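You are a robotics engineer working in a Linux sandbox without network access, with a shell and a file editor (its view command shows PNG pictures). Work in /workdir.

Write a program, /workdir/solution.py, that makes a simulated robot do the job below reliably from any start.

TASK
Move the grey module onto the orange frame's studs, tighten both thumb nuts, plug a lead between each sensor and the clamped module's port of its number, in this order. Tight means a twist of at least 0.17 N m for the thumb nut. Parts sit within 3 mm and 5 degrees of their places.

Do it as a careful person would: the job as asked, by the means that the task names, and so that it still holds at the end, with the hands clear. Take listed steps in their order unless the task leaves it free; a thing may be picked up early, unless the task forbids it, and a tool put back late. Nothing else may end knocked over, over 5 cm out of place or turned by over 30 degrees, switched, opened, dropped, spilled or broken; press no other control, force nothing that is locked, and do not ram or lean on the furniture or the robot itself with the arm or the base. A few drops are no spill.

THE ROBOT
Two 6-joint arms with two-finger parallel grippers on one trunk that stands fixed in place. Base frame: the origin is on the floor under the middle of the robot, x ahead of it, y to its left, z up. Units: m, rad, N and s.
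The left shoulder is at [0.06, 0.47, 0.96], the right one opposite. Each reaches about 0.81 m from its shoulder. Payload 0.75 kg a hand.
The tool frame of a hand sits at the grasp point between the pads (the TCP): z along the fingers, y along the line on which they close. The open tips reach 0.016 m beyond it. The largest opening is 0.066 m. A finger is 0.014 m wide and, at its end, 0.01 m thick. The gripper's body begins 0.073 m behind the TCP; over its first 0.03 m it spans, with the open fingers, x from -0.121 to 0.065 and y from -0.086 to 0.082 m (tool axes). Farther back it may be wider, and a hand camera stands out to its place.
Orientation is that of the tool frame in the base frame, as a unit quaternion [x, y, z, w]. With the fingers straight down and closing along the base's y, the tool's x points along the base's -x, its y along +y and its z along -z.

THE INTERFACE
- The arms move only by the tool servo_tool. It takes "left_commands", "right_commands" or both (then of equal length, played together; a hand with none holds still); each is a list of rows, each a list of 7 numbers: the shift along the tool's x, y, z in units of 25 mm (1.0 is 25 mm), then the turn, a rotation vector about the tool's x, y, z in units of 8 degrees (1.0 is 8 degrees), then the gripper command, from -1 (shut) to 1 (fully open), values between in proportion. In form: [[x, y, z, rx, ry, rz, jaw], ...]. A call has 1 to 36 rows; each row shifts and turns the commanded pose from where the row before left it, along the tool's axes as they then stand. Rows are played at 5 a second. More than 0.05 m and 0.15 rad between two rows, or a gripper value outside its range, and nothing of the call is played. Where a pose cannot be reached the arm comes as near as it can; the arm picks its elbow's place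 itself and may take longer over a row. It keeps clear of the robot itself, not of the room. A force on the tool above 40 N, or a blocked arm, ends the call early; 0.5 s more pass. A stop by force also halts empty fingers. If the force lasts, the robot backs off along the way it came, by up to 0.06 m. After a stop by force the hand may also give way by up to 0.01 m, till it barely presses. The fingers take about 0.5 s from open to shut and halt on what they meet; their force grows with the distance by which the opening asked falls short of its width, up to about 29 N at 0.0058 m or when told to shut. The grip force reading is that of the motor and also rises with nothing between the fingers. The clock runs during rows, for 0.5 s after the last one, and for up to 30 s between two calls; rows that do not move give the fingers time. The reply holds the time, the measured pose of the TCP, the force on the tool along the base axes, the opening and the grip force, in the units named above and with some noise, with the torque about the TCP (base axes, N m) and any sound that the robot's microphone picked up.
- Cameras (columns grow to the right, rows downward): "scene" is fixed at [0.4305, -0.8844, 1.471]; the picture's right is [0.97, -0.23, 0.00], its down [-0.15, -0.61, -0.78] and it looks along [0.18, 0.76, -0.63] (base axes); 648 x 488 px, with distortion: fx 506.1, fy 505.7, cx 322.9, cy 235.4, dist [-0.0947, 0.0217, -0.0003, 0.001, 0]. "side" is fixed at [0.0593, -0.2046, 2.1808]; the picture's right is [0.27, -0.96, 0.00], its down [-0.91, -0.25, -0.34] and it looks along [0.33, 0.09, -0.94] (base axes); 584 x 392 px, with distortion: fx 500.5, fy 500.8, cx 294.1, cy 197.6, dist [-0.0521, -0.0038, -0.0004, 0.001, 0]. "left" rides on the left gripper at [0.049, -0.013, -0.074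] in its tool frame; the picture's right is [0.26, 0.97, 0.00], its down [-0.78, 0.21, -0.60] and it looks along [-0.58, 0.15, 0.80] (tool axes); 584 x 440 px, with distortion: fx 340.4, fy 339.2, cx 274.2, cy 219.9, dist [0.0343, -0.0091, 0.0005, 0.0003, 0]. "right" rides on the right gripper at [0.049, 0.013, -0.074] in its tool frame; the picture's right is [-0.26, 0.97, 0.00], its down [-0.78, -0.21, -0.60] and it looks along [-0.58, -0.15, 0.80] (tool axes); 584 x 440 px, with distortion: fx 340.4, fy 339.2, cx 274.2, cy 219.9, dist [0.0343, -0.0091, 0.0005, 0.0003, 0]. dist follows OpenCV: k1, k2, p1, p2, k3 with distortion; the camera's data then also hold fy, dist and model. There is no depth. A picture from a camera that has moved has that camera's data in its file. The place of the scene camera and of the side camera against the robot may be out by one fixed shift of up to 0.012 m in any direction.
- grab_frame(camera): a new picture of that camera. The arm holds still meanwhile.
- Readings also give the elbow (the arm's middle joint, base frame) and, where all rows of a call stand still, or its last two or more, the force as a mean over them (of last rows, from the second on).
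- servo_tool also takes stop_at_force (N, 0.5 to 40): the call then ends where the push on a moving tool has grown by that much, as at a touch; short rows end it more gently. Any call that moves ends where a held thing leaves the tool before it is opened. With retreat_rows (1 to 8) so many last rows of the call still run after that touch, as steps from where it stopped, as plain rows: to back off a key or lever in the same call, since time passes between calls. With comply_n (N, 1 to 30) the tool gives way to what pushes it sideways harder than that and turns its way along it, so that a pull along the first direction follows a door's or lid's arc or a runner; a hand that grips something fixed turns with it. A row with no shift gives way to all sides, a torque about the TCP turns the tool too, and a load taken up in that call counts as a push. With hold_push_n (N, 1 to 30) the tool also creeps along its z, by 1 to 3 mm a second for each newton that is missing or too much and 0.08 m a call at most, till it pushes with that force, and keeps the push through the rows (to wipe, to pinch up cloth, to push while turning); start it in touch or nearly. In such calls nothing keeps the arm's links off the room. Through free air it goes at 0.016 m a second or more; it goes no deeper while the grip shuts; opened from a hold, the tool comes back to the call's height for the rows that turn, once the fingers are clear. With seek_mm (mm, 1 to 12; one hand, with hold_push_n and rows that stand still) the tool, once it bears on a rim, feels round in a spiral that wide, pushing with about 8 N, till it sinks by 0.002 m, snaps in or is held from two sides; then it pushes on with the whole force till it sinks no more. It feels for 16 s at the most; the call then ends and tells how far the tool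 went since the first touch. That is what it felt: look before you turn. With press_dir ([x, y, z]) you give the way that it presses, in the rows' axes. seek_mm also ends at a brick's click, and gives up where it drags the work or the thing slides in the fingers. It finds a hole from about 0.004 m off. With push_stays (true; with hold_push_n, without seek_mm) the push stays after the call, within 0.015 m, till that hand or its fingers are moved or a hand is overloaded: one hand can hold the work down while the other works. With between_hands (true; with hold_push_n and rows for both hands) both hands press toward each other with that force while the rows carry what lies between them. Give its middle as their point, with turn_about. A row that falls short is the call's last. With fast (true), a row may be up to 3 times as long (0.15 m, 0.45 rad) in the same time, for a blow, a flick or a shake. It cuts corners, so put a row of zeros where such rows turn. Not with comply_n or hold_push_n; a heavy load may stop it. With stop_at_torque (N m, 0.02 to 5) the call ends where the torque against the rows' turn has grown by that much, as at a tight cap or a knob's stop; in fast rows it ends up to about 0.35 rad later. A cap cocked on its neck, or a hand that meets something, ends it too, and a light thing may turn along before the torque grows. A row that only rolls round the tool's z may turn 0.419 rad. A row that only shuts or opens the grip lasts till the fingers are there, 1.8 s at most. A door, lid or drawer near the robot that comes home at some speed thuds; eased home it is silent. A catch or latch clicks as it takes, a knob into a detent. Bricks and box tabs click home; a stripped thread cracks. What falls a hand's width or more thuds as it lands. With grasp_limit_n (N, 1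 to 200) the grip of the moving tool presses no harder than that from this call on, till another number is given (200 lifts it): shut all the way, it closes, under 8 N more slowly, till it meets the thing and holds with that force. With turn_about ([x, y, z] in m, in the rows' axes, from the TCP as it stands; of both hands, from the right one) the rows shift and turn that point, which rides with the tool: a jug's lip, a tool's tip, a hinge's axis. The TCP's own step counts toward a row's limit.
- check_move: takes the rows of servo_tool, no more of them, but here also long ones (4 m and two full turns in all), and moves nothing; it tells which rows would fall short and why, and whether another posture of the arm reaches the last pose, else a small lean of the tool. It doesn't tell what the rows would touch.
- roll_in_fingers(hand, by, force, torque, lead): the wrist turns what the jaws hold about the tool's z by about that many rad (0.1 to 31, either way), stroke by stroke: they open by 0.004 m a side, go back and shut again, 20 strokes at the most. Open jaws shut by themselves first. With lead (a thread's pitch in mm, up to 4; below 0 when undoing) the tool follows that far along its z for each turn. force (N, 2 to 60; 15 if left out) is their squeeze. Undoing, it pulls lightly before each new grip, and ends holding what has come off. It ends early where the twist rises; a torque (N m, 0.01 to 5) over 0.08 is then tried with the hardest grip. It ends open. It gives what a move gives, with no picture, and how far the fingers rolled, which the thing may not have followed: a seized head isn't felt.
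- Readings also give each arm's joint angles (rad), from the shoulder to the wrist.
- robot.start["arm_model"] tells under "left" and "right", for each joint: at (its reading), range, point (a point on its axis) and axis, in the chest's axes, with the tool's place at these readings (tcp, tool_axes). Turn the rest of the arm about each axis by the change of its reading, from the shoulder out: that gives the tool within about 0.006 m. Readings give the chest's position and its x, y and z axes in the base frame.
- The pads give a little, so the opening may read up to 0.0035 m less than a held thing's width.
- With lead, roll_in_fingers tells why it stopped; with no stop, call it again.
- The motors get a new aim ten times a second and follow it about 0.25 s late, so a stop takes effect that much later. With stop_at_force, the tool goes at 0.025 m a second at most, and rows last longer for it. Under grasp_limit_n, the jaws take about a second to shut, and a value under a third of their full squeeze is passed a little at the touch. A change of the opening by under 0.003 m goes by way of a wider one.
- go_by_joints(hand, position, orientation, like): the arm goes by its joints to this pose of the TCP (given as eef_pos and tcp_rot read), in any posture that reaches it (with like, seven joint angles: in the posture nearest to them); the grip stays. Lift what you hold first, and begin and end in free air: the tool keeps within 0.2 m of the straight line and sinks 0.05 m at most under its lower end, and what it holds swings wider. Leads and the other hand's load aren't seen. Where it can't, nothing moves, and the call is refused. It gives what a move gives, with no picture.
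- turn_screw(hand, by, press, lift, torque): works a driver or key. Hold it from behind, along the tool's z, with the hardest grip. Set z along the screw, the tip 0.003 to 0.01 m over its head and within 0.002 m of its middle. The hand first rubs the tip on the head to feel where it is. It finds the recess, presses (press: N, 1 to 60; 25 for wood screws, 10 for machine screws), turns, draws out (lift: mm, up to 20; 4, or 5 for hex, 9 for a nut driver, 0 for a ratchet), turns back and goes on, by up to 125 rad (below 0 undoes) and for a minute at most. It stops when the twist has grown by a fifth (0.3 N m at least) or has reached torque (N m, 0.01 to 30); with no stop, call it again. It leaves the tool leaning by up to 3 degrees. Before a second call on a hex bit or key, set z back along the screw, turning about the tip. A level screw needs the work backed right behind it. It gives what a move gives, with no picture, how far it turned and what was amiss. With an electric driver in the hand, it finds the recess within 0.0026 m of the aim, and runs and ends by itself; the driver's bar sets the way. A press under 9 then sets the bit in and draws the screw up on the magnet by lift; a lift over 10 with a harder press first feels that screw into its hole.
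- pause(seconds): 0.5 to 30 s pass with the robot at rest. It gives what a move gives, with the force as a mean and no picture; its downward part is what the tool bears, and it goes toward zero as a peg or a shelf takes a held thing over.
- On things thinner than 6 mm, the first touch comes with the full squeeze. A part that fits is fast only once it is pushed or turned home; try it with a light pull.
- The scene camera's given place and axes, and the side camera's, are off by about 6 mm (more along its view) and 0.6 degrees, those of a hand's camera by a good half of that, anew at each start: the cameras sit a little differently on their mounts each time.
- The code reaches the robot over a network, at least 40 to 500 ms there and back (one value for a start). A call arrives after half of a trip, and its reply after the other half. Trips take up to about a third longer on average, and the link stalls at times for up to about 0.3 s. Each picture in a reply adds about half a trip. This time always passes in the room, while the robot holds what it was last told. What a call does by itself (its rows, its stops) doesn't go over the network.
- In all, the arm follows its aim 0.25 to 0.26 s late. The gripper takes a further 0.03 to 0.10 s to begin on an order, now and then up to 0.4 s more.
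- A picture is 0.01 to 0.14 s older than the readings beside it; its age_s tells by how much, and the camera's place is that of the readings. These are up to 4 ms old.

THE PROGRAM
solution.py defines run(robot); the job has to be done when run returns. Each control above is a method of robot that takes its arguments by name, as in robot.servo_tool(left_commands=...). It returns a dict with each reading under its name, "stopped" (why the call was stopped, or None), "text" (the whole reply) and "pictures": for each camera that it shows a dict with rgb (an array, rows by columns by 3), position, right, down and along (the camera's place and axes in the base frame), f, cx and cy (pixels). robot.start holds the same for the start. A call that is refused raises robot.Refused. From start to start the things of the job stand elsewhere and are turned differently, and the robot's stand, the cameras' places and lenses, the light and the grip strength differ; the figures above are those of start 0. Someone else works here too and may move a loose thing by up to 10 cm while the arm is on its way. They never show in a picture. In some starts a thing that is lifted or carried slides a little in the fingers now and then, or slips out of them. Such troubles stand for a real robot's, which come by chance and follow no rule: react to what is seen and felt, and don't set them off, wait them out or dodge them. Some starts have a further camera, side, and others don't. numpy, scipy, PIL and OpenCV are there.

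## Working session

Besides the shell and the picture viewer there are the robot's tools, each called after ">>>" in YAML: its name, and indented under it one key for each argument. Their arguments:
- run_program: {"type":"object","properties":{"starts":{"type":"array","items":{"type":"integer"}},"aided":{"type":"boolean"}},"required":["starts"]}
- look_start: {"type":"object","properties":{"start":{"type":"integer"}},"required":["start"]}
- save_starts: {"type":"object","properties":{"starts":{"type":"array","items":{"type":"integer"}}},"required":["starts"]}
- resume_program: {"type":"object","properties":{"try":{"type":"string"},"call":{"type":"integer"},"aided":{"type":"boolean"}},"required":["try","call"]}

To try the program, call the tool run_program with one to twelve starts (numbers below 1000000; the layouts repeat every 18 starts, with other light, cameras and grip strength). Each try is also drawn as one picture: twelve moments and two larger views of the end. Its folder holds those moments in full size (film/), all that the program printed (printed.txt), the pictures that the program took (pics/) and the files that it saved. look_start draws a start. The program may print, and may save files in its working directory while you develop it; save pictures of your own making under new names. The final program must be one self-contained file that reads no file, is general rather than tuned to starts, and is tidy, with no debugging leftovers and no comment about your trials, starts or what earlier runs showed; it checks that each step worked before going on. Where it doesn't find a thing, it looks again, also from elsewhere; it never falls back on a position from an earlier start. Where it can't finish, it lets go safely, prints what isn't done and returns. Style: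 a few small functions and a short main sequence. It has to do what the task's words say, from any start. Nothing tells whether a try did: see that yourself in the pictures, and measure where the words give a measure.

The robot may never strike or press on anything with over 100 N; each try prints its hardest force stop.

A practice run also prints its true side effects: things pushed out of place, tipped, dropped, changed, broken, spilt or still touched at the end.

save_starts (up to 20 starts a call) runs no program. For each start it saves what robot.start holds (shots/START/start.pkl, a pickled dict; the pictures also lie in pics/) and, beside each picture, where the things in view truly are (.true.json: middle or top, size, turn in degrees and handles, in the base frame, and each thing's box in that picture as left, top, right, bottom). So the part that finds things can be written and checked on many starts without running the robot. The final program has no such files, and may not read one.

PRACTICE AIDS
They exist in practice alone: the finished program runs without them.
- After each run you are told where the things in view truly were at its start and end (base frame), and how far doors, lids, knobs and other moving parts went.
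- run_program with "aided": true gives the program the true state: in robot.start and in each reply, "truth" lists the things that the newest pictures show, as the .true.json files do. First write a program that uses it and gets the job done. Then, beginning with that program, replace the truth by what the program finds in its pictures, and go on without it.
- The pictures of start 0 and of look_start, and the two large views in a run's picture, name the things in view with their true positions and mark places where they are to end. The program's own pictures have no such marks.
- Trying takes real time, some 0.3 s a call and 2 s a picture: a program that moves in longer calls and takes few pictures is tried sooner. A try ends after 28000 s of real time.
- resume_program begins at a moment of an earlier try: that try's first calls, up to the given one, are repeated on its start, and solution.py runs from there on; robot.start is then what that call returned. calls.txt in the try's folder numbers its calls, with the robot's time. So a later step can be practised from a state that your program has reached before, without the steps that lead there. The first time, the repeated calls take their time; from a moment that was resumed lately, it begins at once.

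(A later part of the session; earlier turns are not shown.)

```bash
cd /workdir && cat src/68_plug.py harness.py e16.py build.py ed.py lg.sh
```

```text
# ---------------------------------------------------------------- plugging in


def is_plugged(job, socket):
    return ('plug', *socket) in job.room.boxes


def ways_in(job, grip, socket, start=(), via=(), lift=.075):
    """Courses of the right hand that take a plug's tip from the start by some points into a socket, and their costs."""
    arm, home = job.right, socket - TIP * Z
    azimuths = heading(socket - arm.shoulder) + np.arange(-60, 61, 5) * DEG
    courses = [[*start, *(shifted(facing(grip, a), tip) for tip in (*via, home + lift * Z, home))] for a in azimuths]
    return courses, course_costs(arm, courses, PLUG_OPENING, .02, True) + .3 * np.abs(azimuths - azimuths.mean())


def sweep(arm, goal, point):
    """Wipes round a socket with the held plug's tip, to push aside a cable that lies there."""
    arm.press(arm.pose, point, 0 * Z)
    above = shifted(goal, (TIP + .002) * Z)
    arm.settle(above, point)
    arm.follow([arm.joints_for(shifted(above, .008 * way)) for way in about(2, np.arange(10) * np.pi / 4)[..., 0]], .3)


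def withdraw(arm):
    """Opens a hand and takes it back and up, out of the work."""
    arm.press(arm.pose, (0, 0, 0), 0 * Z)
    arm.grip(max(arm.opening, PLUG_OPENING))
    for back, up in ((.04, .005), (.05, .05)):
        arm.follow(toward(arm, up * Z - back * arm.pose[:3, 2]), .5)


def plug_in(job, socket):
    """Pushes the plug in the right hand, which is over a socket, home till it snaps in."""
    arm, azimuth, snaps = job.right, azimuth_of(job.right.pose), job.right.snaps

    def measure():
        arm.hold = facing(held_plug(arm, arm.hold), azimuth)
        return shifted(arm.hold, socket - TIP * Z), inv(arm.hold)[:3, 3]

    def attempt(goal, point):
        look(arm)  #DEV
        if bear_down(arm, goal, point, (0, 2, 5), 6 * MM) < 7.5 * MM:
            for force in (8, 11, 15, 19):
                if arm.snaps == snaps:
                    arm.press(goal, point, -force * Z)
                    say('push', force, (apply(arm.pose, point) - apply(goal, point)) * 1000, arm.force)  #DEV
            if arm.snaps == snaps:
                sweep(arm, goal, point)
        return arm.snaps > snaps

    try:
        arm.slide(shifted(facing(arm.hold, azimuth), socket + .012 * Z))
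        feel_in(arm, measure, TIP, attempt, 8)
    finally:
        if arm.snaps > snaps:
            job.room.put(('plug', *socket), pose(p=socket - TIP * Z), *PLUG_BOX)
            withdraw(arm)


def unplug(job, socket):
    """Draws a plug out of its socket again with the right hand."""
    arm, box = job.right, job.room.boxes.pop(('plug', *socket))
    try:
        T = cheapest(*ways_in(job, plug_grip(0), socket))[-1]
    finally:
        job.room.boxes[('plug', *socket)] = box
    arm.grip(PLUG_OPENING)
    arm.move(shifted(T, .06 * Z - .09 * T[:3, 2]))
    arm.slide(shifted(T, -.04 * T[:3, 2]))
    arm.slide(T)
    arm.settle(T)
    arm.grip(0., grasp_limit_n=200)
    T, grip = arm.pose, shifted(arm.pose, TIP * Z - socket)
    for force in (5, 9, 13, 18, 24):
        arm.press(shifted(T, .005 * Z), inv(grip)[:3, 3], force * Z)
        say('unplug', force, (arm.pose - T)[:3, 3] * 1000, arm.force, arm.width, plug_truth(arm.pose @ inv(grip)))  #DEV
        if (arm.pose - T)[2, 3] > TIP:
            del job.room.boxes[('plug', *socket)]
            return own_plug(arm, grip)
    raise Trouble('the plug does not come out')


def together(job, goals):
    """Takes both hands, with a lead between them, straight to their goals, by turns."""
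    for share in (1 / 3, 1 / 2, 1):
        for arm, T in zip(job.arms, goals):
            arm.slide(nudged(arm.pose, gap(T, arm.pose) * share))


def stand_back(arm):
    """A hand lets go and leaves the work to the other one."""
    if not is_parked(arm):
        withdraw(arm)
        park(arm)


def first_end(job, sensor):
    """Gets a lead to hang from the left hand, and plugs its lower end into a sensor."""
    left, right = job.arms
    if right.held:
        stand_back(left)
        hold_up(job)
        tag('pinch'); film(job)  #DEV
        pinch_cable(job, sensor)
        tag('swap')  #DEV
        turn_down(job)
        tip = let_hang(job)
    else:
        left.slide(shifted(left.pose, high_root(job) - along(left, PLUG + STUB)))
        tip = high_root(job) - (CABLE - .025) * Z
    tag('first')  #DEV
    take_hanging(job, tip, sensor)
    beside = shifted(left.pose, escort_spots(sensor)[0] - along(left, 0))
    together(job, [beside, cheapest(*ways_in(job, right.hold, sensor, [right.pose]))[1]])
    tag('sensor'); film(job)  #DEV
    plug_in(job, sensor)
    right.slide(shifted(right.pose, -.07 * Y))


def second_end(job, sensor, port):
    """Takes the hanging end of a lead to a port; it goes round the sensor, so that the cable stays clear of the hand."""
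    left, right = job.arms
    if not right.held:
        left.slide(shifted(left.pose, escort_spots(sensor)[1] - along(left, 0)))
        tag('second'); film(job)  #DEV
        take_hanging(job, along(left, 0), port)
    stand_back(left)
    tag('round')  #DEV
    high = shifted(right.pose, (sensor[2] + ORBIT[0][2] - along(right, 0)[2]) * Z)
    for T in cheapest(*ways_in(job, right.hold, port, [right.pose, high], sensor + ORBIT, ORBIT[0][2]))[1:-1]:
        right.slide(T)
        film(job)  #DEV
    tag('port')  #DEV
    plug_in(job, port)
    film(job)  #DEV


def fit_lead(job, sensor, port):
    """Plugs a lead in at both ends, going on from wherever it has got to."""
    if not is_plugged(job, port) and not any(arm.held for arm in job.arms):
        tag('pick')  #DEV
        unplug(job, sensor) if is_plugged(job, sensor) else pick_lead(job)
    if not is_plugged(job, sensor):
        first_end(job, sensor)
    if not is_plugged(job, port):
        second_end(job, sensor, port)


def regroup(job, setbacks):
    """Takes empty hands out of the way; after every third setback the lead is given up too."""
    for arm in job.arms[::-1]:
        if arm.held:
            arm.press(arm.pose, (0, 0, 0), 0 * Z)
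            arm.follow(lifted(arm, job.room.frame[2, 3] + .12), .5)
        else:
            stand_back(arm)
    if setbacks % 3 == 0:
        holders = [arm for arm in job.arms if arm.held]
        if holders and sum(name[0] == 'plug' for name in job.room.boxes) % 2 == 0:
            stand_back(holders[-1].other)
            lay_down(job, holders[-1])
        for arm in job.arms:
            stand_back(arm)
import pickle, time, traceback, sys, os
np.set_printoptions(precision=2, suppress=True, linewidth=170)
LOG, TAG, JOB, NCALL, FAULTS, STEP = [], [''], [None], [0], [], [0]
def tag(t): TAG[0] = t; say('--', t)
_print, SAY, MOVES = print, open('say.txt', 'w'), []
def say(*a): _print('[%d %.0fs]' % (NCALL[0], JOB[0].t if JOB[0] and hasattr(JOB[0], 't') else 0), *a, flush=True, file=SAY)
def print(*a): say('!!', *a); _print('[%d]' % NCALL[0], *a, flush=True)
_play = Arm.play
def play(self, aims, **options):
    e = dict(hand=self.hand, tag=TAG[0], aim0=self.aim.copy(), before=self.reading, aims=np.array(aims), strain=self.strain.copy(), options=options, held=self.held, offsets=self.offsets)
    MOVES.append(e)
    for f in FAULTS:
        if f[:2] == [STEP[0], TAG[0]] and (a := getattr(JOB[0], f[2])).held:
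            f[3] -= 1
            if f[3] == 0: say('FAULT', f); a.call('servo_tool', **{a.hand + '_commands': [[0] * 6 + [min(1, 2 * (a.width + .015) / WIDEST - 1)]] * 5 + [[0] * 6 + [-1]] * 3})
    try:
        r = _play(self, aims, **options); e.update(short=r['short'], torque=r[self.hand + '_wrist_torque']); return r
    finally: e.update(after=self.reading, n=NCALL[0], force=self.force, width=self.width)
Arm.play = play
def mmdeg(g): return np.round(g * np.r_[[1000] * 3, [57.3] * 3], 1)
_look = look
def look(arm):
    v = _look(arm)
    LOG.append(dict(tag=TAG[0], hand=arm.hand, n=NCALL[0], jpg=cv2.imencode('.png', v.rgb)[1], focal=v.focal, centre=v.centre, dist=v.dist, T=v.T, reading=v.reading,
                    rounding=v.rounding, gape=v.gape, lens=arm.lens, offsets=arm.offsets, pose=arm.pose, frame=arm.room.frame, truth=JOB[0].truth if JOB[0] else None))
    return v
class Spy:
    def __init__(s, robot): s.robot, s.start, s.Refused = robot, robot.start, robot.Refused
    def __getattr__(s, name):
        def call(**k):
            r = getattr(s.robot, name)(**k); NCALL[0] += 1
            if JOB[0]:
                JOB[0].t = r.get('time', getattr(JOB[0], 't', 0))
                if 'truth' in r: JOB[0].truth = r['truth']
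            if name != 'grab_frame':
                x = extra(r)
                if x: say(name, {a: b for a, b in k.items() if 'commands' not in a}, '|', x)
            return r
        return call
def extra(r): return ' / '.join(l for l in r['text'].split('\n') if not l.startswith(('time', 'left_', 'right_', 'chest', 'left joints', 'right joints', 'stops so far')))
def tr(job, name): return [np.round(np.array(t['centre']) * 1000) for t in job.truth or [] if name in t['name']]
def checkpoint(job, name):
    rb = job.robot; job.robot = None
    for a in job.arms: a.robot = None
    pickle.dump((job, NCALL[0]), open('ck_%s.pkl' % name, 'wb')) if False else pickle.dump((flatten(job), NCALL[0]), open('ck_%s.pkl' % name, 'wb'))
    job.robot = rb
    for a in job.arms: a.robot = rb
    print('CHECKPOINT', name, 'call', NCALL[0])
def flatten(job):
    c = job.calibration
    return dict(job={k: v for k, v in job.__dict__.items() if k not in ('robot', 'room', 'left', 'right', 'arms', 'calibration')}, room=job.room.__dict__,
                arms=[{k: v for k, v in a.__dict__.items() if k not in ('robot', 'room', 'other')} for a in job.arms],
                cal={k: v for k, v in c.__dict__.items() if k not in ('arms', 'room')})
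def restore(job, path):
    d, NCALL[0] = pickle.load(open(path, 'rb'))
    job.__dict__.update(d['job']); job.room.__dict__.update(d['room'])
    for a, x in zip(job.arms, d['arms']): a.__dict__.update(x); a.note(job.robot.start)
    JOB[0].t = job.robot.start['time']
    job.calibration = Calibration(job.arms, job.room); job.calibration.__dict__.update(d['cal'])
def run(robot):
    job = JOB[0] = Job(Spy(robot)); job.truth = job.truth0 = robot.start.get('truth'); t0 = time.process_time()
    try: experiment(job)
    except Exception: say(traceback.format_exc()); print(traceback.format_exc()[-500:])
    finally:
        pickle.dump(LOG, open('log.pkl', 'wb')); pickle.dump(MOVES, open('moves.pkl', 'wb')); print('cpu', round(time.process_time() - t0))
def start_no(): return int(os.getcwd().split('start')[-1].split('_')[0])
SURVEYS = {4: '009', 1: '009', 0: '019', 5: '019', 9: '019', 13: '019'}
def begin(job):
    if job.robot.start['time'] > 1: restore(job, '/workdir/runs/%s_start%d/ck_survey.pkl' % (SURVEYS[start_no()], start_no()))
    else: tag('survey'); survey(job); checkpoint(job, 'survey')
def nut_truth(foot): return [(t['centre'][2], t['yaw']) for t in JOB[0].truth or [] if 'nut' in t['name'] and norm(t['centre'] - foot) < .03]
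def plug_truth(T):
    P = [t for t in JOB[0].truth or [] if t['name'] == 'lead plug' and norm(t['centre'] - apply(T, .027 * Z)) < .04]
    return [('true', np.round((t['centre'] - apply(T, .027 * Z)) * 1000, 1), t['tilt'], 'est', round(between(T[:3, 2], Z) / DEG)) for t in P]
def film(job, n=1, cam='scene'):
    r = job.robot.grab_frame(camera=cam); say('film', [(t['centre'], t['tilt']) for t in job.truth or [] if t['name'] == 'lead plug' and t['centre'][2] > .76])
def experiment(job):
    s = start_no()
    FAULTS.extend({11: [[1, 'second', 'left', 1]], 9: [[2, 'sensor', 'right', 1]], 5: [[3, 'pinch', 'right', 1]]}.get(s, []))
    begin(job); tag('module'); persist(job, mount_module)
    job.shift = apply(job.room.frame @ SEAT, .023 * Z) - tr(job, 'module')[0] / 1000; say('shift', job.shift * 1000)
    if s in (0, 12, 8, 13):
        for arm in job.arms:
            tag('nut ' + arm.hand); print('NUT', arm.hand, persist(job, fit_nut, arm))
        return
    for n, (sensor, port) in enumerate(zip(job.sensors, apply(job.room.frame @ SEAT, PORTS))):
        STEP[0] = n + 1
        if job.t < 1750: print('LEAD', n + 1, persist(job, fit_lead, sensor, port, recover=regroup, tries=3))
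    tag('final'); job.room.put('arches', job.room.frame, (-.08, -.14, 0), (.08, .14, .17))
    for arm in job.arms[::-1]:
        for turn in (-.4, .4): face(arm, job.room.frame[:3, 3] + (0, 0, .06), .24, turn, 60 * DEG, np.pi)
        park(arm)
    film(job)
"""build.py [dev_file]: joins src/*.py into solution.py (dev: plus harness and experiment; else #DEV lines are dropped)"""
import glob,sys
s=''.join(open(f).read() for f in sorted(glob.glob('/workdir/src/*.py')))
open('/workdir/lib.py','w').write(s)
if len(sys.argv)>1: s+='\n\n'+open('/workdir/harness.py').read()+'\n\n'+open(sys.argv[1]).read()
else: s=''.join(l for l in s.splitlines(True) if '#DEV' not in l)
open('/workdir/solution.py','w').write(s)
compile(s,'solution.py','exec')
def sub(f,a,b):
    f='/workdir/'+f; s=open(f).read(); assert s.count(a)==1,(f,s.count(a),a); open(f,'w').write(s.replace(a,b))
#!/bin/bash
# lg.sh run pattern
sed -n '/shift/,$p' runs/$1/say.txt | grep -E "$2" | sed 's/array//g; s/np.float64//g; s/  */ /g; s/\[ /[/g' | cut -c1-${3:-190}
```

```bash
cd /workdir && cat t34.py off.py mock.py show.py; ls runs | tr '\n' ' '; df -h . | tail -1
```

```text
from off import *
import glob,time,sys
runs=sys.argv[1:] or ['026_start11','032_start13','032_start0','026_start2','026_start3','032_start8']
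ims=[]
for r in runs:
    seen=set()
    for v in views(r):
        if not v.e['tag'].startswith(('nut','table','drop')) or v.e['frame'] is None: continue
        fr=v.e['frame']; table=fr[2,3]-PLATE_HEIGHT
        T=[t for t in v.e['truth'] or [] if 'nut' in t['name']]
        for t in T:
            c=np.array(t['centre']); u=v.project(c); d=norm(c-v.T[:3,3])
            if not((u>25).all() and (u<[559,415]).all() and v.free[int(u[1])-12:int(u[1])+12,int(u[0])-12:int(u[0])+12].all()) or d<.135 or d>.4: continue
            if c[2]>.8 or (c[2]>.76 and t['tilt']<5 and c[2]>.794): continue
            key=(tuple(c),round(d,2))
            if key in seen: continue
            seen.add(key)
            z=table if c[2]<.76 else fr[2,3]+.002
            t0=time.process_time()
            F=find_nuts(v,z,c,.02)
            f=max(F,key=lambda f:f[0]) if F else None
            import off
            best=[max(g,key=lambda f:f[0]) for g in (off.FOUND[:1],off.FOUND[1:2],off.FOUND[2:20],off.FOUND[20:])]
            ok=f and abs(between(f[1][:3,2],Z)/DEG-t['tilt'])<10
            print('  ' if ok else 'XX',r,v.e['n'],'d %.2f'%d,'tilt',t['tilt'],'|',f and ((apply(f[1],.01*Z)-c)*1000).round(),' '.join('%.2f(%.2f %.2f %.3f)'%(b[0],*b[2:]) for b in best),'%.2fs'%(time.process_time()-t0))
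            if t['tilt']>10 or not ok:
                im=draw(v,[(nut_edges,f[1])] if f else [],s=3,gamma=.8); ims.append(crop(v,im,c,45,3))
sheet(ims[:35],7,'v/a.png',1)
import pickle, os, glob
os.system('python3 /workdir/build.py --lib') if False else None
exec(''.join(open(f).read() for f in sorted(glob.glob('/workdir/src/*.py'))))
from tools import sheet, lab
np.set_printoptions(precision=2, suppress=True, linewidth=170)
def mmdeg(g): return np.round(g * np.r_[[1000] * 3, [57.3] * 3], 1)
def say(*a): print(*a)
def tag(t): pass
def views(run, tag=None):
    V = []
    for e in pickle.load(open('/workdir/runs/%s/log.pkl' % run, 'rb')):
        if tag and not e['tag'].startswith(tag): continue
        T = e['T']
        v = View(dict(rgb=cv2.imdecode(e['jpg'], 1), f=e['focal'][0], fy=e['focal'][1], cx=e['centre'][0], cy=e['centre'][1], dist=e['dist'], right=T[:3, 0], down=T[:3, 1], along=T[:3, 2], position=T[:3, 3]))
        v.e = e; v.gape = e['gape']
        for hull in finger_hulls(e['gape']): v.cover(apply(inv(e['lens']), hull))
        V.append(v)
    return V
def draw(v, fits=(), s=1, text='', mask=False, gamma=1):
    im = v.rgb[..., ::-1].copy()
    if gamma != 1: im = (255 * (im / 255.) ** gamma).astype(np.uint8)
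    if mask: im[v.free == 0] = im[v.free == 0] // 2 + np.uint8([0, 0, 70])
    im = cv2.resize(im, None, fx=s, fy=s, interpolation=cv2.INTER_CUBIC)
    for model, T in fits:
        C = inv(v.T) @ T; P, n, o, w = match_edges(v, C, model(inv(C)[:3, 3]), 2)
        for p, oo, ww in zip(v.pixels(P), o, w):
            cv2.circle(im, tuple(np.int32(((p + .5) * s - .5) * 8)), 9, (0, 255, 0) if abs(oo) < 1 and ww > .3 else (255, 0, 255), -1, cv2.LINE_AA, 3)
    cv2.putText(im, str(text), (5, 20), 0, .6, (0, 255, 255), 2)
    return im
def crop(v, im, point, half, s=1):
    u = v.project(np.array(point)) * s; return cv2.getRectSubPix(im, (int(2 * half * s),) * 2, (float(u[0]), float(u[1])))
"""kinematic dry run of the lead flow with ideal perception"""
from t8 import *
import off, sys
G=off.__dict__; TAG=['']; REC={}; VERB=len(sys.argv)>2
G['tag']=lambda t: TAG.__setitem__(0,t); G['film']=lambda j:0; G['say']=lambda *a: VERB and print('   ',*a); G['look']=lambda a:None; G['plug_truth']=lambda T:0
def play(self,aims,**o):
    for aim in aims:
        self.aim=aim
    if self.opening: self.width=self.opening
    elif self.width>.02: self.width=.003 if self.hand=='left' else .0133
    return dict(short=False,stopped=None,text='click')
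def follow(self,stops,pace=1.,push=None,**o):
    path=[self.joints]
    for q in stops: path+=list(np.linspace(path[-1],q,2+int(np.abs(q-path[-1]).max()/.05))[1:])
    path=np.array(path); r=REC.setdefault((TAG[0],self.hand),[9,9,9]); load,self.load=self.load,self.load[:0]
    others,sizes=self.other.balls(self.other.joints); c,rad=self.balls(path)
    r[0]=min(r[0],self.slack(path).min()); r[1]=min(r[1],self.clearance(path,alone=True).min()); r[2]=min(r[2],(norm(c[:,:,None]-others[0],axis=-1)-rad[:,None]-sizes).min()); self.load=load
    D=norm(c[:,:,None]-others[0],axis=-1)-rad[:,None]-sizes; k,i,j=np.unravel_index(D.argmin(),D.shape)
    if VERB and len(sys.argv[2])>1:
        T=self.tool_at(path[-1]); f=self.room.frame[:3,3]
        print('      ',TAG[0],self.hand,'to',((T[:3,3]-f)*1000).round(),'az %d tilt %d'%(heading(T[:3,2])/DEG,between(T[:3,2],-Z)/DEG),'q',path[-1].round(2),'slack %.2f room %d'%(self.slack(path).min(),self.clearance(path,self.width,True).min()*1000),'' if D.min()>.02 else ('near %d at %d/%d'%(D.min()*1000,k+1,len(path)),(apply(inv(self.tool_at(path[k])),c[k,i])*1000).round(),(apply(inv(self.other.pose),others[0][j])*1000).round()))
    self.reading=path[-1]; self.rounding=0*Z
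    return dict(short=False,stopped=None,text='click')
def fi(arm,measure,rim,attempt,n): arm.slide(measure()[0]); arm.snaps+=1
G['feel_in']=fi
Arm.play=play; Arm.follow=follow; Arm.call=lambda *a,**k:None
G['find_hanging']=lambda arm,plug,half: plug; _G=G; G['held_plug']=lambda arm,grip: grip
def layout(s):
    job=mk(s,(.005,0,0)); place_module(job.room,job.room.frame@SEAT)
    for a in job.arms: job.room.put(('stud',a.hand),pose(p=stud_foot(job,a)),*NUT_BOX); park(a)
    T=truth(s); P=[]
    for t in T:
        if t['name']=='sensor lead':
            Q=[]
            for p in sorted((np.array(p['centre']) for p in T if p['name']=='lead plug'),key=lambda p:min(norm(p-c) for c in t['corners'] if c[2]>.7455))[:2]:
                c=min(t['corners'],key=lambda c:norm(p-c)); a=unit((c-p)*[1,1,0]); Q.append(pose(axes_along(a,Z),p-.027*a+[.005,0,-.001]))
            P.append(Q)
    return job,sorted(P,key=lambda q:q[0][0,3])
class F: share=1; support=99
def piv(view,guess,cov): f=F(); f.T=guess; return f
G['plug_in_view']=piv
AZ=[]; _pi=G['plug_in']
def pi(job,s): AZ.append(round(azimuth_of(job.right.pose)/DEG)); _pi(job,s)
G['plug_in']=pi
if __name__=='__main__':
  for s in eval(sys.argv[1]):
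    job,P=layout(s)
    for n,k in enumerate((0,2,1,3)):
        REC.clear()
        def loc(job):
            place_plugs(job,P[n]); c=[(g[0],p,g[1]) for p in P[n] if (g:=lying_grip(job,p))[0]<np.inf]
            if not c:
                print('   (no grip: staged)'); p=pose(axes_along(-Y,Z),job.room.frame[:3,3]+(-.03,-.24,-.035)); g=lying_grip(job,p); c=[(g[0],p,g[1])]
            return min(c,key=lambda c:c[0])[1:]
        G['locate_lead']=loc
        try: fit_lead(job,apply(job.room.frame,SENSORS[k]),apply(job.room.frame@SEAT,PORTS[n])); err=''
        except Trouble as e:
            err='FAIL %s %s'%(TAG[0],e)
            for a in job.arms: a.carry(); a.grip(.04); a.reading=a.joints_for(pose(leaning(0,0),a.shoulder+[.24,-.06*a.side,.08]))
        print('%2d'%s,n+1,AZ[-2:],' '.join('%s/%s(%.2f %d %d)'%(t,h[0],r[0],r[1]*1000,min(r[2]*1000,99)) for (t,h),r in REC.items() if VERB or r[0]<.06 or (r[1]<.006 and t!='pick') or r[2]<.015),err)
import sys; from off import *
def show(run,tags=None,cols=3,s=1,pick=None,gamma=.8):
    V=[v for v in views(run) if not tags or v.e['tag'] in tags]
    if pick: V=[V[k] for k in pick if -len(V)<=k<len(V)]
    sheet([draw(v,text='%s %s %d'%(v.e['tag'],v.e['hand'],v.e['n']),gamma=gamma) for v in V],cols,'v/a.png',s); return V
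def films(run,pick=None,cols=3,box=(0,0,648,488),s=1,out='v/b.png'):
    P=sorted(glob.glob('runs/%s/pics/*scene.png'%run))
    if pick: P=[P[k] for k in pick if -len(P)<=k<len(P)]
    ims=[]
    for p in P:
        im=cv2.imread(p)[box[1]:box[3],box[0]:box[2]].copy(); cv2.putText(im,p.split('/')[-1][:4],(5,20),0,.6,(0,255,255),2); ims.append(im)
    sheet(ims,cols,out,s)
002_start13 003_start0 004_start11 004_start4 004_start5 005_start0 005_start17 006_start0 006_start11 006_start4 007_start11 007_start4 008_start1 008_start2 008_start3 009_start1 009_start4 010_start4 011_start4 012_start4 013_start4 014_start4 015_start4 016_start4 017_start4 018_start4 019_start0 019_start13 019_start5 019_start9 020_start5 021_start9 022_start9 023_start9 024_start9 025_start10 025_start4 025_start5 025_start9 026_start0 026_start11 026_start12 026_start2 026_start3 026_start8 027_start0 027_start2 027_start3 027_start8 028_start4 029_start11 029_start3 029_start4 029_start9 030_start11 030_start3 030_start4 030_start5 030_start9 031_start4 031_start5 032_start0 032_start1 032_start11 032_start12 032_start13 032_start16 032_start3 032_start4 032_start5 032_start7 032_start8 032_start9 /dev/vda        252G  4.4G   77G   6% /
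```

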